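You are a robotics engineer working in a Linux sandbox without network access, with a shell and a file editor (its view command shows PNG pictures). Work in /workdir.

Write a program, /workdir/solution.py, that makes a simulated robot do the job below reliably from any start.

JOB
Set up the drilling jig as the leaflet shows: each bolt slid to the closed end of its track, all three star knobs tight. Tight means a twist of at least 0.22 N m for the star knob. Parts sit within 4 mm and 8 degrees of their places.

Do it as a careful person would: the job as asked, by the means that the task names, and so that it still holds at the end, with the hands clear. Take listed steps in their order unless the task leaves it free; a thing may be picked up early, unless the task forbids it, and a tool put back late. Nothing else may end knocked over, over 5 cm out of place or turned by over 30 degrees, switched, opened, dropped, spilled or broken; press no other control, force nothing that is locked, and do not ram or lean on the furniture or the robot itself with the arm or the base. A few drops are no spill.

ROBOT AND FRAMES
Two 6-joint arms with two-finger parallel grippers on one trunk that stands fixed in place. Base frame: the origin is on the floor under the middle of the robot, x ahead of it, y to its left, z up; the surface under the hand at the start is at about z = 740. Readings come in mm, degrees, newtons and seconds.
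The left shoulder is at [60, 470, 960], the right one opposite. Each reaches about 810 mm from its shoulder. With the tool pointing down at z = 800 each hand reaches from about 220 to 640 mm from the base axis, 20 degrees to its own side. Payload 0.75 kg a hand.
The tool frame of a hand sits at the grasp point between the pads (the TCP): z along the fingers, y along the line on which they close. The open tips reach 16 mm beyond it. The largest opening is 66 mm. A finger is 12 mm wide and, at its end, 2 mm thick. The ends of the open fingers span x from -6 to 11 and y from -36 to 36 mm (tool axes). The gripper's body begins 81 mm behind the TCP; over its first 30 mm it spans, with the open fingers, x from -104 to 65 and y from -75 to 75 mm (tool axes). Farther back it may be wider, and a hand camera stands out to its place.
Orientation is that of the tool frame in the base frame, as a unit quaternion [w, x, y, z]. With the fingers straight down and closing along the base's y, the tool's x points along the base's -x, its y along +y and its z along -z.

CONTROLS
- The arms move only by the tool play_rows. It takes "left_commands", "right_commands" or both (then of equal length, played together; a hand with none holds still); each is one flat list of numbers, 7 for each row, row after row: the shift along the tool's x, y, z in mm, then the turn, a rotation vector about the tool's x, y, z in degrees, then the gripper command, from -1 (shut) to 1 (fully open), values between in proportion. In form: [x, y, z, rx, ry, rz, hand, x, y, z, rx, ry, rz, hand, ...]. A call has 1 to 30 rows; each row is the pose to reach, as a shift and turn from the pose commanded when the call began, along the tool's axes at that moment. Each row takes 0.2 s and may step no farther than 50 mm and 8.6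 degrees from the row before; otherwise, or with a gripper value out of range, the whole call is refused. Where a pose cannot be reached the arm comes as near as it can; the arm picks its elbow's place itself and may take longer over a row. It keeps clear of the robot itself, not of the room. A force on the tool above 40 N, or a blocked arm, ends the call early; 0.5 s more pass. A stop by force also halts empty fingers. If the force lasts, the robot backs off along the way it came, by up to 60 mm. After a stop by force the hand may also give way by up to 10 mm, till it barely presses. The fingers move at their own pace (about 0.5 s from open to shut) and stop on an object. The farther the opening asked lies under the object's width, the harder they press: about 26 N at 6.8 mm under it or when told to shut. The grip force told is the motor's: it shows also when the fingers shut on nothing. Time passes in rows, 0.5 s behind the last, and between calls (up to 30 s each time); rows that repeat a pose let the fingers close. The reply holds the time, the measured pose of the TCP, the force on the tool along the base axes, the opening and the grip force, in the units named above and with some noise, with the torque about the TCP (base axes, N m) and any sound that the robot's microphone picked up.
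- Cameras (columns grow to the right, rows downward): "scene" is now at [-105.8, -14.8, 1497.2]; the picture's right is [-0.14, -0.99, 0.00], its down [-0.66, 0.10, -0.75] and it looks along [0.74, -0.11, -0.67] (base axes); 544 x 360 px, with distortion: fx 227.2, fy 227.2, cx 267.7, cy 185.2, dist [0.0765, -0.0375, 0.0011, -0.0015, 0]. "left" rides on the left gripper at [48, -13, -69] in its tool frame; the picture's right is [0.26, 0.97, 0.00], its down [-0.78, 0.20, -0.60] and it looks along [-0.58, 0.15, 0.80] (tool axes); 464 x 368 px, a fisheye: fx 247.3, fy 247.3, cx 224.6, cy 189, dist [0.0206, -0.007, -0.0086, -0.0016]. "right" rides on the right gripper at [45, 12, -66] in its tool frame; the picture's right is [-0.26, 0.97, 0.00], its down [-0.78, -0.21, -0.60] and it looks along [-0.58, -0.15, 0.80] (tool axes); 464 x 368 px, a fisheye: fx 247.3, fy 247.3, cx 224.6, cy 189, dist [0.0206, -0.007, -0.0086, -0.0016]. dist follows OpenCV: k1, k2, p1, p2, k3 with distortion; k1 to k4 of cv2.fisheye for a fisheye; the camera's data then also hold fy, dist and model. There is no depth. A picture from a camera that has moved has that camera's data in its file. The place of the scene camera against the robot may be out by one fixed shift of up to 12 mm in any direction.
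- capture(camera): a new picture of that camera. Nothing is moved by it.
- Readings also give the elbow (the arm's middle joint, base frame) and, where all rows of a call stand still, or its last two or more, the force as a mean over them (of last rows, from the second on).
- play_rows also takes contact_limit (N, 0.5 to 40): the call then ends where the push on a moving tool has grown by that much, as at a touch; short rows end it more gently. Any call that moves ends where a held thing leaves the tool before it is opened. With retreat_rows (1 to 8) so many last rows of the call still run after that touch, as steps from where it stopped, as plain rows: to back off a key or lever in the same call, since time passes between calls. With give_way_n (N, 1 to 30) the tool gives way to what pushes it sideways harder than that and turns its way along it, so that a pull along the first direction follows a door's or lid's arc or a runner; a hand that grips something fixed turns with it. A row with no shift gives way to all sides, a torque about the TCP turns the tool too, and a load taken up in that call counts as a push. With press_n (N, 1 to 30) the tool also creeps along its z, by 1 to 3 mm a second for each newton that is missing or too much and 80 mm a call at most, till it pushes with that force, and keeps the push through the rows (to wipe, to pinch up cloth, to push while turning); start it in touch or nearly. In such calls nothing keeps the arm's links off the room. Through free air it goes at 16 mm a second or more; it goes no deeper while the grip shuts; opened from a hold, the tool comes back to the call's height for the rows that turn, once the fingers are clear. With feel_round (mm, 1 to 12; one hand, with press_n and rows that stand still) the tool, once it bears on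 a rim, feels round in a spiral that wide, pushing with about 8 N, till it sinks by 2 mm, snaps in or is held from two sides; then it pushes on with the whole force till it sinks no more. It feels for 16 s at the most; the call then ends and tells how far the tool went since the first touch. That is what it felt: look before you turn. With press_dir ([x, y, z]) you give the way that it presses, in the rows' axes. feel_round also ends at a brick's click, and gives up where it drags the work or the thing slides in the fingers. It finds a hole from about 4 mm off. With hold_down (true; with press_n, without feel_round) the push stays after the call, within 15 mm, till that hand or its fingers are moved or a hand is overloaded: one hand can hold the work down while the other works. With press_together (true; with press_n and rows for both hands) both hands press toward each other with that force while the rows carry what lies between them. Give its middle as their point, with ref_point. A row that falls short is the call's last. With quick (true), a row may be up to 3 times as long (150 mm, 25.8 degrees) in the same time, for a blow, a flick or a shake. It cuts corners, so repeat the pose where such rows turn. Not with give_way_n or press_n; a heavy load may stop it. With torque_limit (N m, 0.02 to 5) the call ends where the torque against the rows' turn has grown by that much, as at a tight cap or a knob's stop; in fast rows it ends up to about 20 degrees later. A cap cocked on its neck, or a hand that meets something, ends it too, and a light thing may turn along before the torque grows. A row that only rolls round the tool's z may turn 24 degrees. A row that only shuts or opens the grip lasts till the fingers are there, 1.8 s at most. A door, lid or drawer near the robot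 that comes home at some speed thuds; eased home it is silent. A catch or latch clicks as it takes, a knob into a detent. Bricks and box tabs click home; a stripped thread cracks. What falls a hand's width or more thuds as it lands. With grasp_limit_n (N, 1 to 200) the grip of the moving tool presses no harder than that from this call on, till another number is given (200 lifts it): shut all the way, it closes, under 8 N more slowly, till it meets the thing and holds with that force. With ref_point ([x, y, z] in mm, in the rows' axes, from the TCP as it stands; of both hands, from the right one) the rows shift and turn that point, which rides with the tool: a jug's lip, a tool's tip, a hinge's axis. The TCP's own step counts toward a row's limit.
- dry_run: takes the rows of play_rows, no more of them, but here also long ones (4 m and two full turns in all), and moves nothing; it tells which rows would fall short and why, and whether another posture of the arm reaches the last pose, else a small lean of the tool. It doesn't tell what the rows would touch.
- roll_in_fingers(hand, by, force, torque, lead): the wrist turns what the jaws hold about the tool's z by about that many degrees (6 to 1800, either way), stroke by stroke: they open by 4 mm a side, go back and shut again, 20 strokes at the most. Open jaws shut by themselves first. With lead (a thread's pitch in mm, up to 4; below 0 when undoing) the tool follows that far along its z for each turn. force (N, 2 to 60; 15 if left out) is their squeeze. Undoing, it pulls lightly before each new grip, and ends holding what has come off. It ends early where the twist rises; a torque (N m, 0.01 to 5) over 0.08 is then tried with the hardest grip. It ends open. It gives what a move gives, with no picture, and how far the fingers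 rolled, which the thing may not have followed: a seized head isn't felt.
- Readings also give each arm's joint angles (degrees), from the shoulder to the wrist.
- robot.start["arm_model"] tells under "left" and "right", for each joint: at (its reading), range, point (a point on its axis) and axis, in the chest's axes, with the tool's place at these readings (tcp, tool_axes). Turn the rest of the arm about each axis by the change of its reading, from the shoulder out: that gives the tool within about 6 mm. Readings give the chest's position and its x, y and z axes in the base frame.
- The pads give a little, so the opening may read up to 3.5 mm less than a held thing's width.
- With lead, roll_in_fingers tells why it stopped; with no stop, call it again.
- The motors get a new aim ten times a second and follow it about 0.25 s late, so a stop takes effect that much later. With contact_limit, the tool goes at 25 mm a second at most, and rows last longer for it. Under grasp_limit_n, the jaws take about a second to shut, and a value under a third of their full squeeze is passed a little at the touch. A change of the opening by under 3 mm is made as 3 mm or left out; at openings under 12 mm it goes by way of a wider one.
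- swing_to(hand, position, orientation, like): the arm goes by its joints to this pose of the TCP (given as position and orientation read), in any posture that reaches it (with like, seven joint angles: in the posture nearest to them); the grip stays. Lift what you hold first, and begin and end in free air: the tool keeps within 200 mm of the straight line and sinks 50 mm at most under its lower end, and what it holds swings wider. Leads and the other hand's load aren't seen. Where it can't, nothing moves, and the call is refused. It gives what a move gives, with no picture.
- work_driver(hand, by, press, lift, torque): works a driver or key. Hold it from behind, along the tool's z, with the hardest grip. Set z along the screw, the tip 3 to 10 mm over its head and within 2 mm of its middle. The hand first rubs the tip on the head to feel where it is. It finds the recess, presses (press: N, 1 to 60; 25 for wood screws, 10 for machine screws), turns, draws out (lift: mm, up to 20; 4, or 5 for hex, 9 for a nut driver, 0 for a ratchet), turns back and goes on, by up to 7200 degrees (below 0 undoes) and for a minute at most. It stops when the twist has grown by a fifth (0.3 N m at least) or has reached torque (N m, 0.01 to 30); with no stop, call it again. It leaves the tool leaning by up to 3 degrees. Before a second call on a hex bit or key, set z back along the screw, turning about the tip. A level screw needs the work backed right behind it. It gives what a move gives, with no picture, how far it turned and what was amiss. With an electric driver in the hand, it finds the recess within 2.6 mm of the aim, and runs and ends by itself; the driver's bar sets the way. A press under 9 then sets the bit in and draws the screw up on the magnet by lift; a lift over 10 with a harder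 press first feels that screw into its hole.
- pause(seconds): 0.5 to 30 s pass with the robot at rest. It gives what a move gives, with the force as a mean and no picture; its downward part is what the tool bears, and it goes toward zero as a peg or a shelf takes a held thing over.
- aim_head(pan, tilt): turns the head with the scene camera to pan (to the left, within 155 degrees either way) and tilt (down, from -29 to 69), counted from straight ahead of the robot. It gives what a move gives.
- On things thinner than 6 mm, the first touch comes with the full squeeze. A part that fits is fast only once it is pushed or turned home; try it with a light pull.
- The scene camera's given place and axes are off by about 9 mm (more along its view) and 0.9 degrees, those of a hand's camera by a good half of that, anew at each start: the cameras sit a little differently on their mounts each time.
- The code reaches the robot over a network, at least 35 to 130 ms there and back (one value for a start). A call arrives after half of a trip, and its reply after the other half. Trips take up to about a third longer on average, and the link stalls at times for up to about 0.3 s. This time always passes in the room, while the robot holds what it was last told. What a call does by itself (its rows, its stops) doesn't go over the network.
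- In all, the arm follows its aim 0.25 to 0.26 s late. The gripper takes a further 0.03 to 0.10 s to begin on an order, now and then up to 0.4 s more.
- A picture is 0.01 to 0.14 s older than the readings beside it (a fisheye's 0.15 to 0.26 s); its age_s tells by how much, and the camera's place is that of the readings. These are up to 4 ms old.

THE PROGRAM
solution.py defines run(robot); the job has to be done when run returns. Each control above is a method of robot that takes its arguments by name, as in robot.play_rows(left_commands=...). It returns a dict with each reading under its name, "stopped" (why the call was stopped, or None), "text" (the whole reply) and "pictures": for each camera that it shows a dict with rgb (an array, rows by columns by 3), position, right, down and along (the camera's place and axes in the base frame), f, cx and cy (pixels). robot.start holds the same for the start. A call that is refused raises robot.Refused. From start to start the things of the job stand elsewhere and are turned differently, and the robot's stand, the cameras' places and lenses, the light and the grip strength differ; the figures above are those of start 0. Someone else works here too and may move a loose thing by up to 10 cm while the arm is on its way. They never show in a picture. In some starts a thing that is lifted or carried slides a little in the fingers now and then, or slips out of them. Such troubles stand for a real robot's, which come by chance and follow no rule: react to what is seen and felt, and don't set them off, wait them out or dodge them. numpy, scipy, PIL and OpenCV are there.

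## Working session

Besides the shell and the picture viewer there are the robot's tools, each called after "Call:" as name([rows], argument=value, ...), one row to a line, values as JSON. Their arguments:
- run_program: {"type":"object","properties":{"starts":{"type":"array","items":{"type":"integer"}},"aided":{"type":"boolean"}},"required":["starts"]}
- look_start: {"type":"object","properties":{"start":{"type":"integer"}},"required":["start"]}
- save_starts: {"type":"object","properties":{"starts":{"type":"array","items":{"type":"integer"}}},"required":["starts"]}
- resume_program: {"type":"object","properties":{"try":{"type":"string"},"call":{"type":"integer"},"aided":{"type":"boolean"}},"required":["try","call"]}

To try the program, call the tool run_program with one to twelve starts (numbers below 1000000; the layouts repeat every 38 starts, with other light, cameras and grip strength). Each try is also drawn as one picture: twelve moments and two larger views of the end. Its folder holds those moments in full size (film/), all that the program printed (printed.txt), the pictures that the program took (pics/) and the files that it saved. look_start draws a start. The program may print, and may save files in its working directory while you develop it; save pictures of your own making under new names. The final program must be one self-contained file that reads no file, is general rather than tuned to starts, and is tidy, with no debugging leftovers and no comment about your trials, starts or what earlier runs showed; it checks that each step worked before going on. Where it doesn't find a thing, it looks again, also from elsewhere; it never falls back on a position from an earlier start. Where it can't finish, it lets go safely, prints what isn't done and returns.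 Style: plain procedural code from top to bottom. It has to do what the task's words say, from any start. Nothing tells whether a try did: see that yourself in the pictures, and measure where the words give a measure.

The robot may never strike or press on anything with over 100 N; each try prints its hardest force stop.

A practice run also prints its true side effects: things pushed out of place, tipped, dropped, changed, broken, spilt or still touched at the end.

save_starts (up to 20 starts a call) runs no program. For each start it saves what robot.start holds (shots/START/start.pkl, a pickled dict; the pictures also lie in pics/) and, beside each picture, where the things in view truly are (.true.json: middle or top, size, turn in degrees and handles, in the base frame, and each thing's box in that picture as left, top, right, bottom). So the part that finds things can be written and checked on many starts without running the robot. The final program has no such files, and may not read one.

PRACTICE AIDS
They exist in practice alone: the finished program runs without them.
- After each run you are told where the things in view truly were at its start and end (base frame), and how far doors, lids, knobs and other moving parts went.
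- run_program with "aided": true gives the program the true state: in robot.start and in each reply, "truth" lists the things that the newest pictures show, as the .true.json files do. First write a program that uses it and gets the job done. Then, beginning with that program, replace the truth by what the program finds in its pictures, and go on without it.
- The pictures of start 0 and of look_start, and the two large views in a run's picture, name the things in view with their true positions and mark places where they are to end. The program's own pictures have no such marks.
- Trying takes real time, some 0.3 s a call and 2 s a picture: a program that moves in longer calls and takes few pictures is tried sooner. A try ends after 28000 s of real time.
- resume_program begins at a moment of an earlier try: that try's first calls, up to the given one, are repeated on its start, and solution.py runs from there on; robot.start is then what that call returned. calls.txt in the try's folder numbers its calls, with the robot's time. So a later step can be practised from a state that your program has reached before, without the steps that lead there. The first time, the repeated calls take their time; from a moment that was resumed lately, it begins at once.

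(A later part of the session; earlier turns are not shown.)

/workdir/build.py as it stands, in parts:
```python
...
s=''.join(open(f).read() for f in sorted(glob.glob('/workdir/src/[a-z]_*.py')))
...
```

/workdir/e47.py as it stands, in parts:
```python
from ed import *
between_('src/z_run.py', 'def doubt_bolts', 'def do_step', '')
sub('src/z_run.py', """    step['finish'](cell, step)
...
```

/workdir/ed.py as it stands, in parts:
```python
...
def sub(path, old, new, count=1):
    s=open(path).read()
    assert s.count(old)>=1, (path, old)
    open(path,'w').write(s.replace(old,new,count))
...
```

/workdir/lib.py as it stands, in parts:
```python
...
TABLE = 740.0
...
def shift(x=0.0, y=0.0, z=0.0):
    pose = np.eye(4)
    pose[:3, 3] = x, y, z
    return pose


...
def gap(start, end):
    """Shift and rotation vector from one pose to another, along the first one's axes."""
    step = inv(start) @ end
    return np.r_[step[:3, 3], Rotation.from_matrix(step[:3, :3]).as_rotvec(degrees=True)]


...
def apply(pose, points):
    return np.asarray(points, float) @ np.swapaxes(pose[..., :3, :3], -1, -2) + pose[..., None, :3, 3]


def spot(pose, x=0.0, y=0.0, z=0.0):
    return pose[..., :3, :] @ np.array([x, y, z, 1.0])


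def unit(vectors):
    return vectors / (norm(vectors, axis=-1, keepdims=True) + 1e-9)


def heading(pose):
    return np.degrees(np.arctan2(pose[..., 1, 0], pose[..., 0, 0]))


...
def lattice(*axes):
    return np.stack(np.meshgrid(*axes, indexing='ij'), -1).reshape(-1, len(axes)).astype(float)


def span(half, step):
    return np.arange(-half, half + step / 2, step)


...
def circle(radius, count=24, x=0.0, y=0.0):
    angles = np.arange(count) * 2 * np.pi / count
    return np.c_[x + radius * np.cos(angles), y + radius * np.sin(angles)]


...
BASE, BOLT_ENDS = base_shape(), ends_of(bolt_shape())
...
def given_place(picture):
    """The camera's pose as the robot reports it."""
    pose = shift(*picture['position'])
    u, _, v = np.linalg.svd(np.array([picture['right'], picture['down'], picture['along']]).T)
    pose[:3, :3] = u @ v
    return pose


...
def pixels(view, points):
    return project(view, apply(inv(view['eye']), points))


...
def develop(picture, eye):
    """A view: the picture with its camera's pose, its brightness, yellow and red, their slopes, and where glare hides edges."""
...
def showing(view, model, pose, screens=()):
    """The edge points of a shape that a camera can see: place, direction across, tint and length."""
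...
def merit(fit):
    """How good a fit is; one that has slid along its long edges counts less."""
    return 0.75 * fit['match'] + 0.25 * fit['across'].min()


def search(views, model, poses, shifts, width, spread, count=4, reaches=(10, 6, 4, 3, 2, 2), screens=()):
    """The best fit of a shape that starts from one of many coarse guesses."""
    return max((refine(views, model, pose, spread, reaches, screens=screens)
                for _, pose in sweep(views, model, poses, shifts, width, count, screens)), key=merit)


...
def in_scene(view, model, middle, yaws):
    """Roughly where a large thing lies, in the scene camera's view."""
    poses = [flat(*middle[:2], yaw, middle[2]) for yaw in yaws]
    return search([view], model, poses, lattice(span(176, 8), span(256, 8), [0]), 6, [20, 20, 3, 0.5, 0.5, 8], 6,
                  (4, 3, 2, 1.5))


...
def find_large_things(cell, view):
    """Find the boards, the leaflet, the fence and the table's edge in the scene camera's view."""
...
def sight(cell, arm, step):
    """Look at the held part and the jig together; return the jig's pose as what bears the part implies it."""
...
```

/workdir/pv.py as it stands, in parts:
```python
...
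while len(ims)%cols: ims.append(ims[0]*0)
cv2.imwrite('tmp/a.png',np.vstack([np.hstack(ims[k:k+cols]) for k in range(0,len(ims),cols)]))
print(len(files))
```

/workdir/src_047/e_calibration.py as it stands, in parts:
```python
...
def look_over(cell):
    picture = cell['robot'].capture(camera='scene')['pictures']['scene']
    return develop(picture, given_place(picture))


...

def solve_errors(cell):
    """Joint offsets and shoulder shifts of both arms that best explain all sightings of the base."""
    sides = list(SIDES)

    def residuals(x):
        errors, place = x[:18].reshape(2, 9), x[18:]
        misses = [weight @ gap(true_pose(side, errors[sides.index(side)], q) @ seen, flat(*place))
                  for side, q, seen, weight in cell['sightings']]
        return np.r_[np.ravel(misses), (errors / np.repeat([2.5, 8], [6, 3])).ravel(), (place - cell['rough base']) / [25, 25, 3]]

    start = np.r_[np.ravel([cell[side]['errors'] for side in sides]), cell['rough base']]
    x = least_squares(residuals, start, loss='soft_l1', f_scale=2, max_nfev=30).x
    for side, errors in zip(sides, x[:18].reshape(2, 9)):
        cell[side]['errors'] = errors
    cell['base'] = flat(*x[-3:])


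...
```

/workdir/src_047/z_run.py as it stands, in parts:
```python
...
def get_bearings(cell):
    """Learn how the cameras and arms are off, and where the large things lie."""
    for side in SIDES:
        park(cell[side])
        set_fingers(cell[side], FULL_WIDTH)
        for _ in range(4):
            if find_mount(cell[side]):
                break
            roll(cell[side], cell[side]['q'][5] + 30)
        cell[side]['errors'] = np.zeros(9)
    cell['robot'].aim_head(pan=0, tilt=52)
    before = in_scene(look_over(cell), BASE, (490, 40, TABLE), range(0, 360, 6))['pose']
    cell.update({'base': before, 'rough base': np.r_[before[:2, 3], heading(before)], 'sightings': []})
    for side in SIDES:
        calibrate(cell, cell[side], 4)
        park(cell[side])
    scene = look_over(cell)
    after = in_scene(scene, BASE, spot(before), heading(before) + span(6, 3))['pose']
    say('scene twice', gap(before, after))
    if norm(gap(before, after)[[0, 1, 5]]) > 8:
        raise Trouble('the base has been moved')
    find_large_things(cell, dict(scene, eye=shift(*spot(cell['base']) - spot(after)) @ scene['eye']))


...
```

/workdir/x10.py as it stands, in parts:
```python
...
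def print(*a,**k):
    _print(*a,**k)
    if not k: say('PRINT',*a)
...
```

```bash
cd /workdir && sed -n 120,225p src/f_survey.py; cat src/g_plan.py
```

```text
    heights = height_at(ground, around + spot(pose))
    axis = unit(np.cross((heights - heights.mean()) @ around, UP))
    lean = np.degrees(np.arctan2(np.ptp(heights), 33))
    return nudge([*pose[:2, 3], heights.max() - 1, *lean * axis]) @ turn('z', heading(pose))


def recognise(cell, views, kind, point, radius, but=None):
    """The best fit of a part of one kind that lies, in any way, within a radius of a point.

    The insert is taken to stand on edge only where it has been handled.
    """
    shown = [clearness(view, np.array([point]), 12)[0] + 1e-9 for view in views]
    views = [views[k] for k in np.argsort(shown)[::-1][:2] if shown[k] > 0.2 * max(shown)]
    ground = height_map(cell, [part for part in others(cell, but) if part['kind'] in ('fence', 'insert')])
    shifts = lattice(span(radius, GRAIN[kind]), span(radius, GRAIN[kind]), [0])
    shifts = shifts[norm(shifts, axis=1) <= radius * 1.15]
    shifts[:, 2] = height_at(ground, shifts + point) - height_at(ground, point)
    ways, costs = resting(kind, 5 if kind == 'fence' else 15)
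    handled = but is not None or any(norm((place - point)[:2]) < 120 for place in cell['last seen'])
    poses = shift(*point[:2], height_at(ground, point)) @ ways[(costs == 0) | (kind != 'insert' or handled)]
    guesses = [pose for _, pose in sweep(views, KINDS[kind], poses, shifts, 0.75 * GRAIN[kind], 4)]
    if kind == 'insert':
        guesses += [pose for pose in (propped(ground, pose) for pose in guesses if tilt(pose) < 1) if 1 < tilt(pose) < 50]
    parts = [weigh(views, kind, pose) for pose in guesses]
    for part in parts:
        part['match'] *= any(clearness(view, centre(part)[None], 8)[0] > 0.05 for view in views)
    return max(parts, key=lambda part: part['match'])


def missing(cell, kind):
    return COUNTS[kind] - sum(part['kind'] == kind for part in cell['parts'])


def taken(cell, point, margin):
    """Whether a point lies at a small part that is known already, or where a closer look showed nothing."""
    places = [centre(part) for part in others(cell) if part['kind'] != 'fence'] + cell['false leads']
    return any(norm((place - point)[:2]) < margin for place in places)


def explain(cell, views):
    """Fit the large things to some views; return copies of the views without those things' edges."""
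    spread, reaches = [12, 12, 3, 1, 1, 4], (20, 14, 9, 6, 4, 3)
    for name, pose in cell['fixtures'].items():
        fit = refine(views, FIXTURES[name], pose, spread, reaches, screens=screens_of(cell))
        if fit['all round'] > 0.1:
            cell['fixtures'][name] = flat(*fit['pose'][:2, 3], heading(fit['pose']))
    things = [(FIXTURES[name], pose) for name, pose in cell['fixtures'].items()] + [(BASE, cell['base'])]
    for part in others(cell):
        if part['kind'] == 'fence':
            if part['state'] == 'loose':
                part['pose'] = refine(views, KINDS['fence'], part['pose'], spread, reaches)['pose']
            things.append((KINDS['fence'], part['pose']))
    edges = [apply(pose, np.r_[model['at'], np.array(convex(model['bodies'][0], ANY, 4))[:, :3]]) for model, pose in things]
    sheet = apply(cell['fixtures']['leaflet'], FIXTURES['leaflet']['at'])
    plain = []
    for view in views:
        unknown = np.ones(view['free'].shape, np.uint8)
        for u, v in pixels(view, np.concatenate(edges)).round().astype(int):
            cv2.circle(unknown, (u, v), 4, 0, -1)
        cv2.fillPoly(unknown, [pixels(view, sheet).round().astype(np.int32)], 0)
        plain.append(dict(view, slopes=[slope * unknown[..., None] for slope in view['slopes']]))
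    return plain


def gather(cell, views):
    """Add the missing small parts that some views show to the list of parts."""
    plain = explain(cell, views)
    tiles = lattice(np.arange(cell['edge'] + 60, 720, 70), span(560, 70), [TABLE])
    shown = np.max([clearness(view, tiles) for view in views], 0)
    tiles = [tiles[k] for k in np.argsort(tiles[:, 1]) if shown[k] > 0.2]
    corners = leads(cell, plain, corner_strength, 12)
    for kind, places, radius in (('fence', tiles, 44), ('stop', leads(cell, views, redness, 2), 21), ('knob', corners, 18),
                                 ('bolt', corners, 22), ('insert', tiles, 44)):
        found = []
        for point in places:
            if sum(part['match'] > CONVINCING[kind] + 0.15 for part in found) >= missing(cell, kind):
                break
            if places is tiles or not taken(cell, point, 26):
                part = recognise(cell, plain if places is tiles else views, kind, point, radius)
                if kind == 'bolt' and on_base(cell, part):
                    part['match'] = min(part['match'], 1.7 * recognise(cell, plain, kind, centre(part), 4)['match'])
                if kind == 'bolt' and tilt(part['pose']) > 45:
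                    part['match'] -= max(0.12 - 0.04 * cell['vain searches'], 0)
                rivals = [other['match'] for other in found if norm(centre(other) - centre(part)) < 20]
                if part['match'] > max(rivals + [CONVINCING[kind]]) and not taken(cell, centre(part), 18):
                    found = [other for other in found if norm(centre(other) - centre(part)) >= 20] + [part]
        cell['parts'] += sorted(found, key=lambda part: -part['match'])[:missing(cell, kind)]


def table_edge(view):
    """How far ahead the table begins."""
    model = shape(line([0, -450, 0], [0, 450, 0], [1, 0, 0], BRIGHT, 80))
    steps = sweep([view], model, [flat(300, 0, yaw) for yaw in span(6, 1)], lattice(span(120, 3), [0], [0]), 5, 6)
    return max(pose[0, 3] for score, pose in steps if score >= 0.65 * steps[0][0])


def find_large_things(cell, view):
    """Find the boards, the leaflet, the fence and the table's edge in the scene camera's view."""
    for name, middle in (('knob board', (500, 300)), ('fence board', (500, -300)), ('leaflet', (820, 0))):
        cell['fixtures'][name] = in_scene(view, FIXTURES[name], (*middle, TABLE), range(-130, -49, 5))['pose']
    cell['edge'] = table_edge(view)
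    fit = in_scene(view, KINDS['fence'], (490, -250, TABLE + BOARD_TOP), range(0, 360, 6))
    if missing(cell, 'fence') and fit['match'] > CONVINCING['fence']:
        cell['parts'].append({'kind': 'fence', 'pose': fit['pose'], 'state': 'loose', 'match': fit['match']})


# ---------------------------------------------------------------- planning

REGRASP, CRAMPED, HOPELESS = 4.0, 10.5, 40.0
FEET_UNDER_FENCE = lattice([-135, 135], [85], [0])


def terrain(heights):
    """A height map widened to suit the fine, coarser and coarsest points of the gripper's outline."""
    return np.array([widen(heights, radius) for radius in (3, 8, 24)])


def clearance(land, poses, points, coarseness):
    """How high the lowest of some points that ride with each pose stays over the land."""
    world = apply(poses, points)
    index = cells(world)
    return (world[..., 2] - land[coarseness.astype(int), index[..., 0], index[..., 1]]).min(-1)


def spread_for(width):
    """How far to open the fingers around a part."""
    return np.minimum(width + 20, FULL_WIDTH)


def tool_costs(arm, tools, openings, land=None):
    """How awkward some tool poses are, in reach, in lean and in room for the gripper."""
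    lean = 180 - tilt(tools)
    cost, upright = np.full(lean.shape, np.inf), (lean < 56) & (np.abs(tools[..., 2, 1]) < 0.4)
    cost[upright] = strain(arm, tools[upright])
    cost += (lean / 45) ** 2 + 8 * tools[..., 2, 1] ** 2
    if land is not None:
        good = np.isfinite(cost)
        openings = np.minimum(np.broadcast_to(openings, cost.shape)[good], FULL_WIDTH)
        room = clearance(land, tools[good], gripper_points(openings), GRIPPER[:, 4])
        cost[good] += np.where(room < -16, np.inf, np.maximum(-room - 1, 0) + 2 * np.maximum(-room - 8, 0))
    return cost


def grip_costs(arm, kind, poses, land=None, play=20.0):
    """The cost of each grip (last axis) on each twin (last but one) of a part at some poses."""
    kind = KINDS[kind]
    tools = poses[..., None, None, :, :] @ kind['twins'][:, None] @ kind['grips']
    return tool_costs(arm, tools, kind['widths'] + play, land) + kind['costs']


def poor_view(tools, side):
    """The cost of a hand's camera standing elsewhere than on one side of the tool; a longer vector counts more."""
    return norm(side) - unit(tools[..., :2, 0]) @ side[:2]


def fitting_costs(arm, step, base, land=None):
    """The cost of each grip on each twin for fitting a part to the base at one pose or at many."""
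    kind = KINDS[step['kind']]
    cost = grip_costs(arm, step['kind'], base[..., None, :, :] @ step['way'], land, 8.0).max(-3)
    cost += ((180 - tilt(kind['grips'])) / (12 if step['kind'] == 'bolt' else 35)) ** 2
    cost += poor_view(step['seat'] @ kind['twins'][:, None] @ kind['grips'], step['camera'])
    return cost + np.where(kind['costs'] > 0, np.inf, 0)


def pushing_costs(arm, step, base, length, land=None):
    """The cost of each way to push a bolt the last length of its track, with the base at one pose or at many."""
    tools = np.array([step['seat'] @ shift(y=-y) for y in np.linspace(length, 0, 2 if land is None else 5)])[:, None] @ PUSHES
    cost = tool_costs(arm, base[..., None, None, :, :] @ tools, PUSH_OPENING, land).max(-2)
    return cost + poor_view(tools[-1], 0.5 * unit(spot(step['seat'])[:2] * np.abs(step['seat'][:2, 0]))) + 2 * PUSHES[:, 0, 1] ** 2


def staging_spots(cell, part):
    """Some level, open places on which a part can be set down: for each arm, and where both come near."""
    heights = height_map(cell, others(cell, part))
    points = lattice(np.arange(cell['edge'] + 45, 600, 10), span(500, 10), [0])
    points[:, 2] = height_at(heights, points)
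    level = height_at(widen(heights, 32) + widen(-heights, 28), points) < 0.2
    level &= (points[:, 2] < TABLE + BASE_TOP + 1) & (points[:, 2] != TABLE + BASE_TOP - POCKET_DEPTH)
    points = points[level]
    clutter = sum(np.minimum(height_at(widen(heights, radius), points) - points[:, 2], 40) for radius in (50, 90))
    left, right = (norm((points - shoulder(side))[:, :2], axis=1) for side in SIDES)
    away = norm(points - centre(part), axis=1) + norm(points - spot(cell['base']), axis=1)
    spots = []
    for cost in (np.abs(left - 440) + 0.4 * away, np.abs(right - 440) + 0.4 * away,
                 np.maximum(left + 40, right) * 3, np.maximum(left, right + 40) * 3):
        cost = cost + 1.5 * clutter
        for _ in range(2 * bool(len(points))):
            spots.append(points[cost.argmin()])
            cost[norm(points - spots[-1], axis=1) < 45] = np.inf
    return np.unique(np.reshape(spots, (-1, 3)), axis=0)


def berths(cell, fence):
    """The poses in which the fence can be laid on its board or on the table."""
    heights = height_map(cell, others(cell, fence))
    places = lattice(np.arange(cell['edge'] + 70, 570, 25), span(450, 30), np.arange(0, 360, 20))
    poses = np.array([flat(*place) for place in places])
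    outline = apply(poses, lattice(span(150, 12.5), span(40, 10), [0]))
    poses[:, 2, 3] = height_at(heights, apply(poses, lattice(span(50, 50), span(30, 30), [0]))).min(-1)
    level = height_at(widen(heights, 16), outline).max(-1) < np.minimum(poses[:, 2, 3], TABLE + BOARD_TOP) + 0.2
    return poses[level & (outline[..., 0].min(-1) > cell['edge'] - 20)]


def plan(cell, step, part):
    """The first move on the cheapest way to get a part into a hand that can fit it.

    The move names the arm, the twin and grip to take, and where to set the part down; None there means to fit it.
    """
    kind, arms = part['kind'], [cell[side] for side in SIDES]
    land = terrain(height_map(cell, others(cell, part)))
    taking = np.array([grip_costs(arm, kind, part['pose'], land) for arm in arms])
    taking += 2 * np.bincount(part.get('missed', []), minlength=taking.shape[2])
    fitting = np.array([fitting_costs(arm, step, cell['base'], land).min(0) for arm in arms])
    onward, stages = fitting, []
    if (taking.min(1) + fitting).min() > REGRASP:
        ways, extra = resting(kind, 20)
        if kind == 'fence':
            stages = berths(cell, part)
            extra = extra[0] + norm(spot(stages) - centre(part), axis=1) / 100 + 2 * (stages[:, 2, 3] == TABLE)
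        else:
            stages = np.concatenate([shift(*point) @ ways for point in staging_spots(cell, part)] + [ways[:0]])
        holding = np.array([grip_costs(arm, kind, stages, land).min(1) for arm in arms])
        for _ in range(3):
            left_to_do = REGRASP + np.resize(extra, len(stages)) + (holding + onward[:, None]).min((0, 2))
            laying = holding + left_to_do[:, None]
            onward = np.minimum(fitting, laying.min(1, initial=np.inf))
    total = taking + onward[:, None]
    a, twin, grip = np.unravel_index(total.argmin(), total.shape)
    stage = None if fitting[a, grip] <= onward[a, grip] else stages[laying[a, :, grip].argmin()]
    return {'cost': total.min(), 'part': part, 'arm': arms[a], 'twin': twin, 'grip': grip, 'stage': stage}


def at_one_go(steps):
    """The next step and the knobs that follow it: the base should stay put while the fence or the stop lies loose."""
    count = 1
    while count < len(steps) and steps[count]['kind'] == 'knob':
        count += 1
    return steps[:count]


def work_cost(cell, steps, bases):
    """How awkward the steps are with the base at some poses, counting parts that need handing over.

    The next steps count most, as the base can be moved again later. It must not come near to tipping over the table's edge,
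    nor stay close beside a part that it hems in.
    """
    total = np.maximum(cell['edge'] + 72 - bases[..., 0, 3], 0) / 3
    total += np.maximum(cell['edge'] - apply(bases, FEET_UNDER_FENCE)[..., 0].min(-1), 0) / 15
    total += sum(np.maximum(55 - gap_to_base(bases, part), 0) / 2 for part in others(cell) if part.get('hemmed in'))
    for k, step in enumerate(steps):
        costs = []
        for side in SIDES:
            cost = fitting_costs(cell[side], step, bases).min(-2)
            if step['kind'] == 'fence':
                taking = [grip_costs(cell[side], 'fence', part['pose'])[0] for part in others(cell) if part['kind'] == 'fence']
                cost += np.minimum(sum(taking), 14)
            elif (side == 'left') != (step['kind'] in ('bolt', 'knob')):
                cost += 1.5
            costs.append(cost.min(-1))
        cost = np.minimum(*costs)
        if step['kind'] == 'bolt':
            cost += np.minimum(*(pushing_costs(cell[side], step, bases, step['length']).min(-1) for side in SIDES))
            cost += np.clip((cell['edge'] + 40 - spot(bases @ step['way'][1])[..., 0]) / 20, 0, 2)
        total += np.minimum(cost, HOPELESS) if k < len(at_one_go(steps)) else (0.3 + 0.7 * 0.6 ** k) * np.minimum(cost, 12)
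    return total


def crowding(heights, bases):
    """For the base at some poses: whether it would touch something, nearly touch it, or have a track's mouth blocked."""
    area, mouths = lattice(span(150, 12.5), span(100, 12.5), [0]), lattice([-TRACK_X, TRACK_X], [-115, -130], [0])
    return [height_at(widen(heights, margin), apply(bases, points)).max(-1) > TABLE + limit
            for points, margin, limit in ((area, 2, 1), (area, 12, 1), (mouths, 25, 12))]


def better_place(cell, steps):
    """The nearby pose of the base that suits the steps best, its cost, and the cost of leaving the base alone."""
    here = np.array([*cell['base'][:2, 3], heading(cell['base'])])
    places = lattice(np.arange(cell['edge'] + 72, max(here[0], 480) + 1, 15), here[1] + span(120, 20), here[2] + span(60, 10))
    *passing, bases = (np.array([flat(*place) for place in here + share * (places - here)]) for share in (0.25, 0.5, 0.75, 1))
    loose = [part for part in cell['parts'] if part['state'] == 'loose' and not on_base(cell, part)]
    boards, heights = height_map(cell, [part for part in loose if part['kind'] == 'fence'], False), height_map(cell, loose, False)
    roomy, (_, shoves, blocked_mouth) = ~crowding(boards, bases)[1], crowding(heights, bases)
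    effort = norm((places - here)[:, :2], axis=1) / 100 + np.abs(places - here)[:, 2] / 15
    effort += 4 * crowding(heights, passing[1])[0] + 8 * shoves + np.maximum(cell['edge'] + 115 - places[:, 0], 0) / 25
    effort += sum(np.dot([3, 1, 0], crowding(boards, poses)) for poses in passing)
    mouth_cost = 6 * (fitted(cell, 'fence') is None and steps[0]['kind'] != 'fence')
    effort += mouth_cost * blocked_mouth
    chosen = np.nonzero(roomy)[0]
    cost = np.concatenate([work_cost(cell, steps, bases[part]) for part in np.array_split(chosen, 1 + len(chosen) // 100)])
    staying = work_cost(cell, steps, cell['base']) + mouth_cost * crowding(heights, cell['base'])[2]
    if not len(chosen):
        return cell['base'], staying, staying
    best = (cost + effort[chosen]).argmin()
    return bases[chosen[best]], cost[best] + effort[chosen[best]], staying
```

```bash
cd /workdir && cat > t90.py <<'EOF'
import sys,glob,json,cv2,numpy as np,time
from lib import *
import lib
lib.say=lambda *a:None
def load(f):
    d=json.load(open(f[:-4]+'.json')); d['rgb']=cv2.imread(f)[...,::-1].copy()
    return develop(d,given_place(d))
run=sys.argv[1]
fs=sorted(glob.glob(f'runs/{run}/pics/*_scene.png'))[1:int(sys.argv[2])]
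for a,b in zip(fs[::2],fs[1::2]):
    va,vb=load(a),load(b)
    fa=in_scene(va,BASE,(490,40,TABLE),range(0,360,6)); before=fa['pose']
    fb=in_scene(vb,BASE,spot(before),heading(before)+span(6,3)); after=fb['pose']
    print(a[-13:],np.round(spot(before)),round(heading(before)),round(fa['match'],2),round(merit(fa),2),'|',np.round(spot(after)),round(heading(after)),round(fb['match'],2),round(merit(fb),2),np.round(gap(before,after),1))
EOF
python t90.py 047_start3005 13; python t90.py 047_start3002 5; head -40 runs/047_start3002/calls.txt | cut -c1-150; grep -n "def say\|^def overlay" lib.py devtail.py
```

```text
007_scene.png [424. 108. 740.] 84 0.43 0.37 | [423.  97. 741.] 84 0.43 0.37 [-11.4   0.4   0.3   0.    0.    0.1]
041_scene.png [424. 108. 740.] 84 0.43 0.38 | [423.  97. 741.] 84 0.43 0.37 [-11.3   0.6   0.4   0.    0.    0.1]
074_scene.png [424. 108. 740.] 84 0.43 0.38 | [422.  97. 741.] 84 0.43 0.37 [-11.4   0.6   0.4   0.    0.    0.1]
105_scene.png [424. 108. 740.] 84 0.43 0.37 | [422.  97. 741.] 84 0.43 0.37 [-11.4   0.6   0.4   0.    0.    0.1]
135_scene.png [424. 108. 740.] 84 0.43 0.38 | [423.  97. 741.] 84 0.43 0.37 [-11.6   0.5   0.3   0.    0.    0.2]
164_scene.png [424. 108. 740.] 84 0.43 0.37 | [423.  97. 741.] 84 0.43 0.37 [-11.5   0.5   0.3  -0.    0.    0.2]
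007_scene.png [519. -45. 742.] 87 0.7 0.6 | [446. -85. 744.] 85 0.72 0.63 [-43.7  70.6   2.6   0.    0.   -1.7]
1 3.2 s play_rows
2 3.3 s capture
3 7.6 s play_rows
4 7.8 s capture
5 9.6 s aim_head
6 9.8 s capture
7 15.4 s play_rows
8 15.6 s capture
9 22.9 s play_rows
10 24.3 s play_rows
11 24.4 s capture
12 28.8 s play_rows
13 28.9 s capture
14 36.0 s play_rows
15 38.3 s play_rows
16 38.4 s capture
17 44.2 s play_rows
18 49.1 s play_rows
19 49.2 s capture
20 54.6 s play_rows
21 54.8 s capture
22 62.1 s play_rows
23 65.9 s play_rows
24 66.0 s capture
25 73.0 s play_rows
26 73.2 s capture
27 80.5 s play_rows
28 81.8 s play_rows
29 81.9 s capture
30 88.1 s play_rows
31 88.2 s capture
32 92.7 s play_rows
33 92.8 s capture
34 95.5 s play_rows
35 95.7 s capture
36 102.9 s play_rows
37 107.0 s play_rows
38 107.2 s capture
39 108.8 s aim_head
40 109.0 s capture
devtail.py:7:def say(*a):
devtail.py:48:def overlay(view, kind, pose):
```

```bash
cd /workdir && cat > t91.py <<'EOF'
import sys,glob,json,cv2,numpy as np,time
from lib import *
import lib
lib.say=lambda *a:None
def load(f):
    d=json.load(open(f[:-4]+'.json')); d['rgb']=cv2.imread(f)[...,::-1].copy()
    return develop(d,given_place(d))
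va=load('runs/047_start3005/pics/007_scene.png')
before=in_scene(va,BASE,(490,40,TABLE),range(0,360,6))['pose']
after=in_scene(va,BASE,spot(before),heading(before)+span(6,3))['pose']
ims=[]
for p in (None,before,after):
    im=cv2.resize(va['rgb'][140:230,170:320,::-1],None,fx=6,fy=6,interpolation=cv2.INTER_CUBIC).copy()
    if p is not None:
        at=showing(va,BASE,p)[0]
        for u,v in pixels(va,apply(p,at)): cv2.circle(im,(int((u-170+.5)*6),int((v-140+.5)*6)),1,(0,0,255),-1)
    ims.append(im)
cv2.imwrite('tmp/a.png',np.vstack(ims))
EOF
python t91.py
```

```text
(no output)
```

View /workdir/tmp/a.png

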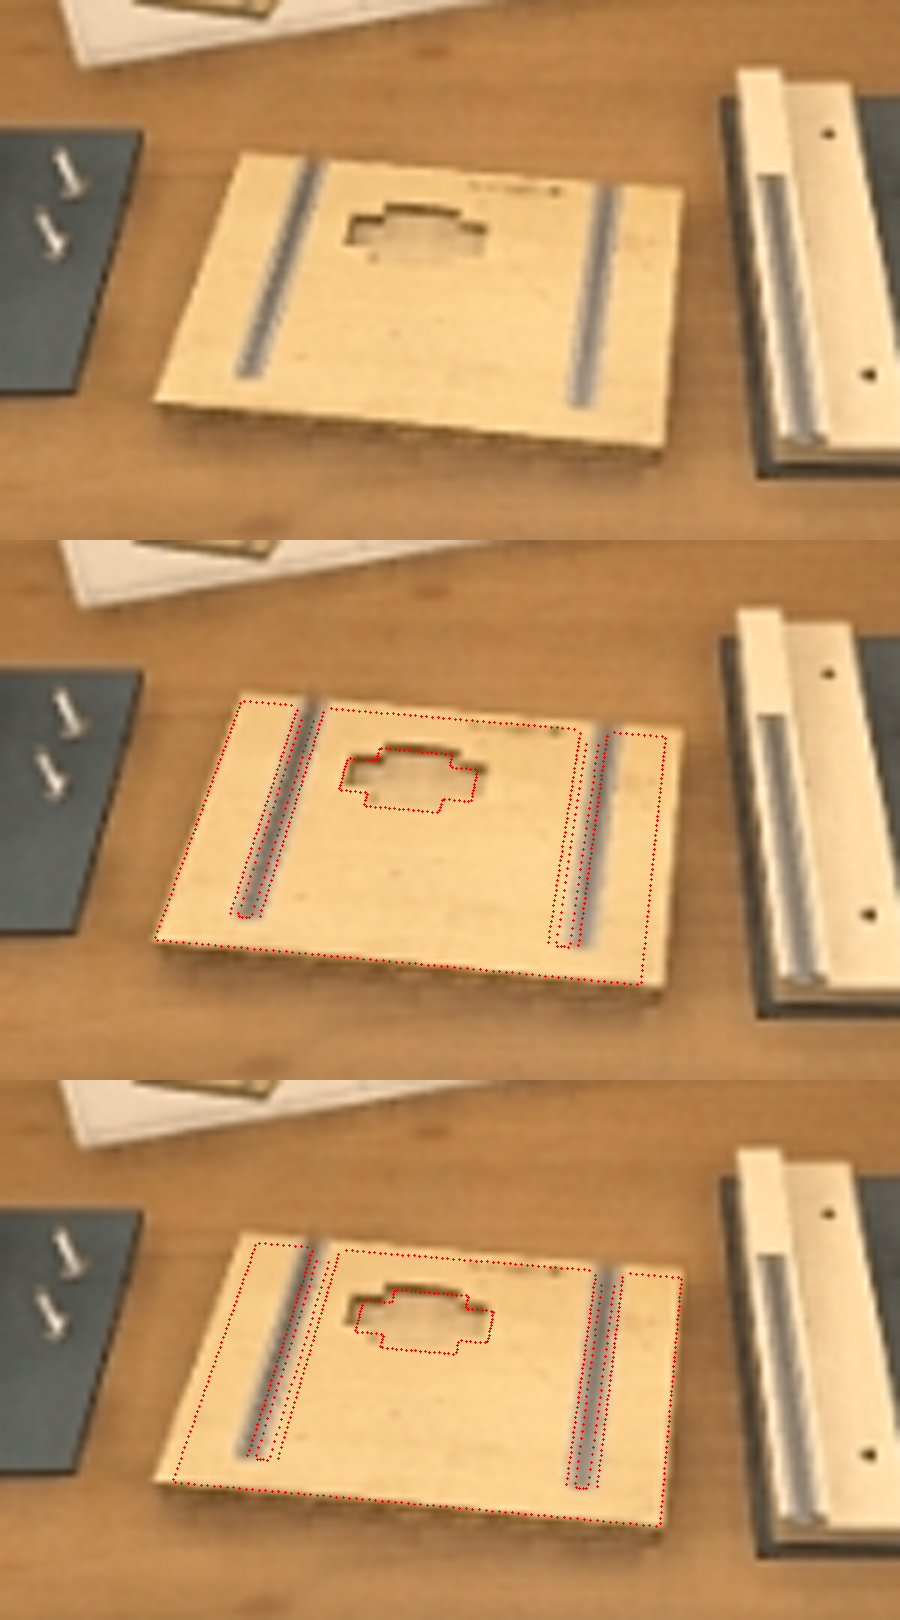

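```bash
cd /workdir && ls runs/047_start3000 runs/047_start3000/film | head -30; ls runs | tail -50 | tr '\n' ' '; cat > t92.py <<'EOF'
import sys,glob,json,cv2,numpy as np,time
from lib import *
import lib
lib.say=lambda *a:None
def load(f):
    d=json.load(open(f[:-4]+'.json')); d['rgb']=cv2.imread(f)[...,::-1].copy()
    return develop(d,given_place(d))
def depthfit(view,pose):
    ray = unit(spot(pose) - spot(view['eye']))
    shifts = lattice(span(12, 3), span(12, 3), [0])[:, None] + span(48, 12)[:, None] * ray
    return search([view], BASE, [pose], shifts.reshape(-1, 3), 4, [20, 20, 20, 0.5, 0.5, 8], 6, (4, 3, 2, 1.5))
def down(view,pose):
    ray=spot(pose)-spot(view['eye']); return shift(*ray*(TABLE-pose[2,3])/ray[2])@pose
for run in sorted(glob.glob('runs/04[567]_*')):
    fs=sorted(glob.glob(f'{run}/pics/*_scene.png'),key=lambda f:int(f.split('/')[-1].split('_')[0]))[1:3]
    if len(fs)<2: continue
    out=[]
    for f in fs:
        v=load(f); a=in_scene(v,BASE,(490,40,TABLE),range(0,360,6)); t=time.time(); b=depthfit(v,a['pose']); t=time.time()-t
        out+=[np.round(spot(a['pose'])[:2]),round(a['match'],2),'->',np.round(spot(down(v,b['pose']))[:2]),round(b['pose'][2,3]-TABLE,1),round(heading(b['pose'])),round(b['match'],2),'|']
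    print(run[5:],*out,round(t,2))
EOF
python t92.py
```

```text
runs/047_start3000:
calls.txt
film
film.png
pics
printed.txt
solution.py

runs/047_start3000/film:
00_0s.png
01_32s.png
02_76s.png
03_121s.png
04_211s.png
05_307s.png
06_469s.png
07_644s.png
08_796s.png
09_934s.png
10_1153s.png
11_1315s.png
042_start98 043_start77 044_start115 044_start116 044_start120 044_start123 044_start124 044_start125 044_start130 044_start133 044_start135 044_start138 044_start139 044_start141 045_start1000 045_start1001 045_start1002 045_start1003 045_start1004 045_start1005 045_start1006 045_start1007 045_start1008 045_start1009 045_start1010 045_start1011 046_start1002 046_start1007 046_start1008 046_start1011 046_start2000 046_start2001 046_start2002 046_start2003 046_start2004 046_start2005 046_start2006 046_start2007 047_start3000 047_start3001 047_start3002 047_start3003 047_start3004 047_start3005 047_start3006 047_start3007 047_start3008 047_start3009 047_start3010 047_start3011 045_start1000 [467. -63.] 0.77 -> [467. -63.] 1.7 -28 0.77 | [467. -63.] 0.77 -> [467. -63.] 1.5 -28 0.77 | 0.07
045_start1001 [527.  22.] 0.74 -> [527.  22.] -1.3 89 0.74 | [527.  22.] 0.75 -> [527.  22.] -2.4 89 0.75 | 0.07
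045_start1002 [473.   0.] 0.53 -> [476.   0.] 18.7 89 0.74 | [473.   0.] 0.53 -> [476.  -0.] 18.8 89 0.74 | 0.08
045_start1003 [450. 200.] 0.72 -> [451. 200.] 5.1 173 0.74 | [450. 200.] 0.73 -> [451. 200.] 3.2 173 0.74 | 0.08
045_start1004 [509.  37.] 0.62 -> [510.  37.] 3.2 -54 0.63 | [509.  37.] 0.62 -> [510.  37.] 3.6 -55 0.63 | 0.07
045_start1005 [451.  62.] 0.77 -> [452.  62.] 0.8 -177 0.77 | [451.  62.] 0.76 -> [452.  62.] 2.7 -177 0.76 | 0.07
045_start1006 [479.  43.] 0.61 -> [483.  42.] 17.6 34 0.76 | [480.  43.] 0.61 -> [483.  42.] 18.9 34 0.76 | 0.07
045_start1007 [517.  -5.] 0.64 -> [520.  -6.] 12.3 99 0.74 | [517.  -5.] 0.64 -> [520.  -6.] 13.0 99 0.74 | 0.08
045_start1008 [541.  61.] 0.76 -> [542.  61.] -1.9 5 0.76 | [541.  61.] 0.76 -> [542.  61.] -0.6 5 0.76 | 0.07
045_start1009 [510.  10.] 0.68 -> [507.  10.] -11.4 6 0.73 | [510.  10.] 0.68 -> [507.  10.] -11.5 6 0.73 | 0.07
045_start1010 [447.  78.] 0.69 -> [450.  79.] 15.2 -167 0.8 | [447.  78.] 0.69 -> [450.  79.] 14.4 -167 0.8 | 0.07
045_start1011 [518. -37.] 0.65 -> [521. -36.] 16.8 -174 0.73 | [518. -37.] 0.65 -> [521. -36.] 16.8 -174 0.73 | 0.07
046_start1002 [473.   0.] 0.54 -> [476.  -0.] 18.9 89 0.74 | [473.   0.] 0.53 -> [476.  -0.] 18.4 89 0.75 | 0.09
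046_start1007 [518.  -6.] 0.64 -> [520.  -6.] 13.1 99 0.74 | [518.  -5.] 0.64 -> [520.  -6.] 13.2 99 0.74 | 0.07
046_start1008 [541.  61.] 0.76 -> [542.  61.] -0.8 5 0.76 | [541.  61.] 0.76 -> [542.  61.] 0.9 5 0.76 | 0.07
046_start1011 [518. -37.] 0.65 -> [521. -36.] 16.8 -174 0.73 | [518. -37.] 0.64 -> [521. -36.] 15.4 -174 0.73 | 0.07
046_start2000 [478.  43.] 0.71 -> [476.  42.] -10.5 -109 0.77 | [478.  43.] 0.71 -> [476.  42.] -10.6 -109 0.77 | 0.08
046_start2001 [515. -33.] 0.66 -> [517. -34.] 14.3 160 0.74 | [515. -33.] 0.66 -> [518. -34.] 15.8 160 0.73 | 0.07
046_start2002 [496. -21.] 0.65 -> [497. -21.] 14.0 -92 0.75 | [496. -21.] 0.66 -> [497. -21.] 13.8 -92 0.75 | 0.07
046_start2003 [511.  74.] 0.71 -> [513.  74.] 9.5 -75 0.76 | [511.  74.] 0.71 -> [513.  74.] 9.4 -75 0.76 | 0.07
046_start2004 [410. 173.] 0.69 -> [412. 174.] 14.0 -2 0.76 | [410. 173.] 0.69 -> [412. 174.] 12.6 -2 0.77 | 0.08
046_start2005 [518.  42.] 0.61 -> [520.  42.] 18.3 -165 0.72 | [518.  42.] 0.61 -> [520.  42.] 19.9 -165 0.72 | 0.07
046_start2006 [537. -63.] 0.71 -> [535. -62.] -4.1 92 0.72 | [537. -63.] 0.7 -> [535. -62.] -4.0 92 0.71 | 0.07
046_start2007 [489.  34.] 0.73 -> [488.  34.] -5.6 -91 0.75 | [489.  34.] 0.74 -> [488.  34.] -5.5 -91 0.75 | 0.07
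047_start3000 [584.  43.] 0.66 -> [583.  43.] -13.6 90 0.72 | [584.  43.] 0.66 -> [583.  43.] -13.7 90 0.72 | 0.07
047_start3001 [513. -31.] 0.78 -> [514. -31.] -0.0 171 0.79 | [513. -31.] 0.78 -> [514. -31.] -1.4 171 0.79 | 0.08
047_start3002 [519. -45.] 0.7 -> [521. -45.] 10.6 87 0.76 | [447. -85.] 0.7 -> [449. -85.] 10.1 85 0.76 | 0.07
047_start3003 [541.  84.] 0.68 -> [544.  84.] 12.9 -90 0.8 | [541.  84.] 0.69 -> [544.  84.] 12.3 -90 0.81 | 0.07
047_start3004 [548.  -2.] 0.78 -> [550.  -2.] 6.9 34 0.8 | [548.  -2.] 0.78 -> [550.  -2.] 6.8 34 0.8 | 0.07
047_start3005 [424. 108.] 0.43 -> [427. 102.] 31.4 84 0.76 | [424. 108.] 0.43 -> [427. 102.] 30.7 84 0.76 | 0.09
047_start3006 [551.  39.] 0.72 -> [550.  39.] -7.3 -8 0.73 | [551.  39.] 0.72 -> [550.  39.] -8.6 -8 0.73 | 0.07
047_start3007 [517. 117.] 0.71 -> [516. 117.] -3.6 -178 0.72 | [517. 117.] 0.71 -> [516. 117.] -3.5 -178 0.72 | 0.07
047_start3008 [474.  41.] 0.76 -> [474.  41.] -4.7 50 0.76 | [474.  41.] 0.76 -> [474.  41.] -4.7 50 0.76 | 0.07
047_start3009 [531.  70.] 0.76 -> [531.  70.] -0.9 -89 0.76 | [531.  70.] 0.76 -> [531.  70.] -1.0 -89 0.76 | 0.07
047_start3010 [568.  49.] 0.56 -> [571.  49.] 23.8 -176 0.78 | [568.  49.] 0.56 -> [571.  49.] 22.5 -176 0.77 | 0.08
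047_start3011 [ 455. -100.] 0.73 -> [ 456. -100.] -2.6 -91 0.74 | [ 456. -100.] 0.73 -> [ 456. -100.] -4.0 -91 0.75 | 0.08
```

```bash
cd /workdir && cat > e48.py <<'EOF'
from ed import *
sub('src/e_calibration.py', "    return develop(picture, given_place(picture))\n", "    return develop(picture, shift(*cell['scene error']) @ given_place(picture))\n")
sub('src/e_calibration.py', "def solve_errors(cell):", '''def first_sight(cell):
    """Roughly where the base lies; its size in the picture tells how far the scene camera is off along its line of sight."""
    cell['scene error'] = np.zeros(3)
    view = look_over(cell)
    pose = in_scene(view, BASE, (490, 40, TABLE), range(0, 360, 6))['pose']
    ray = unit(spot(pose) - spot(view['eye']))
    shifts = lattice(span(12, 3), span(12, 3), [0])[:, None] + span(48, 12)[:, None] * ray
    pose = search([view], BASE, [pose], shifts.reshape(-1, 3), 4, [20, 20, 20, 0.5, 0.5, 8], 6, (4, 3, 2, 1.5))['pose']
    cell['scene error'] = ray * (TABLE - pose[2, 3]) / ray[2]
    return shift(*cell['scene error']) @ pose


def solve_errors(cell):''')
sub('src/z_run.py', """    cell['robot'].aim_head(pan=0, tilt=52)
    before = in_scene(look_over(cell), BASE, (490, 40, TABLE), range(0, 360, 6))['pose']
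""", """    cell['robot'].aim_head(pan=(0, 7, -7)[cell['jolts'] % 3], tilt=52)
    before = first_sight(cell)
""")
sub('src/z_run.py', """    scene = look_over(cell)
    after = in_scene(scene, BASE, spot(before), heading(before) + span(6, 3))['pose']
""", """    after = in_scene(look_over(cell), BASE, spot(before), heading(before) + span(6, 3))['pose']
""")
sub('src/z_run.py', """    find_large_things(cell, dict(scene, eye=shift(*spot(cell['base']) - spot(after)) @ scene['eye']))
""", """    cell['scene error'] += spot(cell['base']) - spot(after)
    find_large_things(cell, look_over(cell))
""")
EOF
python e48.py; python build.py; cat > t93.py <<'EOF'
import sys,glob,json,cv2,numpy as np,time
from lib import *
import lib
lib.say=lambda *a:None
class R:
    def __init__(s,fs): s.fs=list(fs)
    def capture(s,camera):
        f=s.fs.pop(0); d=json.load(open(f[:-4]+'.json')); d['rgb']=cv2.imread(f)[...,::-1].copy()
        return {'pictures':{'scene':d}}
for run in sorted(glob.glob('runs/04[567]_*')):
    fs=sorted(glob.glob(f'{run}/pics/*_scene.png'),key=lambda f:int(f.split('/')[-1].split('_')[0]))[1:3]
    cell={'robot':R(fs+fs[1:]),'fixtures':{},'parts':[]}
    before=first_sight(cell)
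    after = in_scene(look_over(cell), BASE, spot(before), heading(before) + span(6, 3))
    find_large_things(cell,look_over(cell))
    print(run[5:],np.round(gap(before,after['pose']),1),round(after['match'],2),[(n[:5],*np.round(spot(p)[:2]).astype(int).tolist(),round(heading(p))) for n,p in cell['fixtures'].items()],round(cell['edge']),[round(p['match'],2) for p in cell['parts']])
EOF
python t93.py
```

```text
045_start1000 [ 0.  -0.  -0.  -0.1 -0.   0. ] 0.77 [('knob ', 512, 218, -90), ('fence', 479, -361, -92), ('leafl', 828, 18, -73)] 288 [np.float64(0.64)]
045_start1001 [-0.  -0.3 -0.4  0.   0.1 -0. ] 0.75 [('knob ', 518, 304, -90), ('fence', 499, -275, -90), ('leafl', 840, 11, -98)] 294 [np.float64(0.66)]
045_start1002 [-0.   0.5  0.4  0.2  0.   0. ] 0.74 [('knob ', 526, 247, -90), ('fence', 512, -332, -90), ('leafl', 846, 43, -82)] 306 [np.float64(0.64)]
045_start1003 [ 0.3  0.1  0.2  0.  -0.1 -0. ] 0.74 [('knob ', 473, 411, -87), ('fence', 465, -161, -89), ('leafl', 803, 102, -105)] 258 [np.float64(0.66)]
045_start1004 [ 0.1 -0.1  0.2 -0.1 -0.  -0.1] 0.63 [('knob ', 516, 323, -90), ('fence', 493, -255, -91), ('leafl', 834, -63, -93)] 288 [np.float64(0.67)]
045_start1005 [ 0.1  0.1  0.3  0.   0.  -0. ] 0.76 [('knob ', 491, 323, -90), ('fence', 475, -257, -89), ('leafl', 806, 1, -89)] 270 [np.float64(0.64)]
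045_start1006 [-0.7  0.4  0.8  0.1  0.3 -0.1] 0.76 [('knob ', 515, 298, -90), ('fence', 508, -282, -92), ('leafl', 805, 60, -94)] 291 [np.float64(0.63)]
045_start1007 [ 0.1  0.5  0.4  0.2 -0.1 -0. ] 0.74 [('knob ', 525, 294, -90), ('fence', 510, -287, -90), ('leafl', 819, 111, -106)] 306 [np.float64(0.64)]
045_start1008 [-0.8  0.   0.5 -0.   0.2  0. ] 0.75 [('knob ', 528, 374, -89), ('fence', 515, -204, -90), ('leafl', 840, 134, -95)] 306 [np.float64(0.65)]
045_start1009 [ 0.2 -0.1 -0.1 -0.  -0.1 -0. ] 0.73 [('knob ', 507, 322, -89), ('fence', 506, -258, -89), ('leafl', 821, 89, -97)] 294 [np.float64(0.79)]
045_start1010 [ 0.6 -0.   0.5 -0.  -0.3  0. ] 0.8 [('knob ', 461, 377, -90), ('fence', 444, -202, -90), ('leafl', 778, 113, -93)] 240 [np.float64(0.65)]
045_start1011 [ 0.1 -0.   0.  -0.  -0.1 -0. ] 0.73 [('knob ', 560, 257, -89), ('fence', 554, -320, -89), ('leafl', 867, 111, -106)] 342 [np.float64(0.63)]
046_start1002 [ 0.   0.3  0.2  0.2  0.  -0. ] 0.75 [('knob ', 527, 247, -90), ('fence', 512, -332, -90), ('leafl', 846, 43, -82)] 306 [np.float64(0.64)]
046_start1007 [ 0.1  0.6  0.5  0.2 -0.1  0. ] 0.74 [('knob ', 525, 293, -90), ('fence', 510, -286, -90), ('leafl', 821, 111, -106)] 306 [np.float64(0.65)]
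046_start1008 [-0.6 -0.   0.3 -0.   0.2  0. ] 0.75 [('knob ', 528, 373, -90), ('fence', 515, -204, -90), ('leafl', 840, 134, -95)] 309 [np.float64(0.65)]
046_start1011 [ 0.2 -0.   0.  -0.  -0.1 -0. ] 0.73 [('knob ', 559, 257, -89), ('fence', 553, -320, -89), ('leafl', 867, 110, -106)] 342 [np.float64(0.64)]
046_start2000 [-0.3  0.5 -0.5  0.1  0.1  0.1] 0.77 [('knob ', 491, 326, -90), ('fence', 481, -254, -90), ('leafl', 761, 2, -86)] 273 [np.float64(0.68)]
046_start2001 [ 0.4  0.1  0.3  0.1 -0.2  0. ] 0.73 [('knob ', 537, 208, -91), ('fence', 497, -365, -93), ('leafl', 850, 62, -82)] 309 [np.float64(0.67)]
046_start2002 [ 0.  -0.2  0.1 -0.2 -0.   0. ] 0.75 [('knob ', 543, 235, -89), ('fence', 539, -344, -89), ('leafl', 877, -41, -87)] 327 [np.float64(0.66)]
046_start2003 [-0.1 -0.4  0.3 -0.2  0.1  0. ] 0.75 [('knob ', 524, 360, -90), ('fence', 508, -219, -90), ('leafl', 817, 203, -102)] 303 [np.float64(0.63)]
046_start2004 [-0.4 -0.1  0.3 -0.1  0.2  0. ] 0.77 [('knob ', 471, 424, -90), ('fence', 453, -156, -90), ('leafl', 762, 104, -99)] 249 [np.float64(0.59)]
046_start2005 [ 0.6 -0.1  0.4 -0.  -0.2 -0.1] 0.72 [('knob ', 539, 318, -90), ('fence', 526, -261, -90), ('leafl', 859, -26, -84)] 318 [np.float64(0.65)]
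046_start2006 [ 0.  -0.  -0.1  0.1  0.  -0.1] 0.71 [('knob ', 572, 244, -90), ('fence', 545, -331, -91), ('leafl', 839, 58, -87)] 345 [np.float64(0.64)]
046_start2007 [-0.   0.1  0.1  0.1  0.   0. ] 0.75 [('knob ', 513, 294, -84), ('fence', 523, -276, -97), ('leafl', 822, 160, -105)] 297 [np.float64(0.66)]
047_start3000 [ 0.  -0.4 -0.2 -0.1 -0.   0. ] 0.72 [('knob ', 522, 374, -85), ('fence', 509, -221, -90), ('leafl', 844, 48, -85)] 303 [np.float64(0.66)]
047_start3001 [ 0.6 -0.1  0.5  0.  -0.2 -0.1] 0.78 [('knob ', 575, 253, -91), ('fence', 554, -314, -90), ('leafl', 883, -117, -88)] 348 [np.float64(0.66)]
047_start3002 [-43.1  68.3   0.3   0.2  -0.   -1.8] 0.76 [('knob ', 507, 199, -90), ('fence', 489, -384, -92), ('leafl', 790, -163, -96)] 285 [np.float64(0.68)]
047_start3003 [ 0.2 -0.5  0.3 -0.2 -0.1 -0. ] 0.8 [('knob ', 505, 365, -90), ('fence', 488, -215, -90), ('leafl', 806, 159, -88)] 282 [np.float64(0.61)]
047_start3004 [-0.4  0.3  0.4  0.1  0.2 -0. ] 0.8 [('knob ', 573, 261, -91), ('fence', 545, -318, -91), ('leafl', 889, -36, -89)] 345 [np.float64(0.68)]
047_start3005 [ 0.  -0.1 -0.1  0.1  0.  -0. ] 0.76 [('knob ', 472, 390, -89), ('fence', 462, -189, -89), ('leafl', 793, 201, -75)] 255 [np.float64(0.67)]
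047_start3006 [ 0.  -0.  -0.   0.  -0.1 -0. ] 0.73 [('knob ', 568, 255, -90), ('fence', 554, -323, -90), ('leafl', 885, 18, -96)] 348 [np.float64(0.53)]
047_start3007 [-0.2 -0.  -0.1 -0.   0.1  0. ] 0.72 [('knob ', 520, 351, -91), ('fence', 488, -226, -92), ('leafl', 818, 2, -85)] 297 [np.float64(0.64)]
047_start3008 [-0.2  0.2  0.3 -0.1  0.  -0. ] 0.76 [('knob ', 516, 326, -90), ('fence', 500, -254, -90), ('leafl', 809, 43, -86)] 294 [np.float64(0.66)]
047_start3009 [-0.1  0.  -0.1  0.   0.1  0. ] 0.76 [('knob ', 489, 349, -89), ('fence', 480, -230, -89), ('leafl', 816, 151, -91)] 273 [np.float64(0.63)]
047_start3010 [ 0.7  0.   0.4  0.  -0.3 -0.1] 0.77 [('knob ', 580, 284, -90), ('fence', 567, -293, -90), ('leafl', 891, 19, -77)] 360 [np.float64(0.64)]
047_start3011 [-0.1 -0.5  0.4 -0.1  0.1  0.1] 0.74 [('knob ', 518, 195, -93), ('fence', 510, -385, -93), ('leafl', 798, -61, -90)] 294 [np.float64(0.64)]
```

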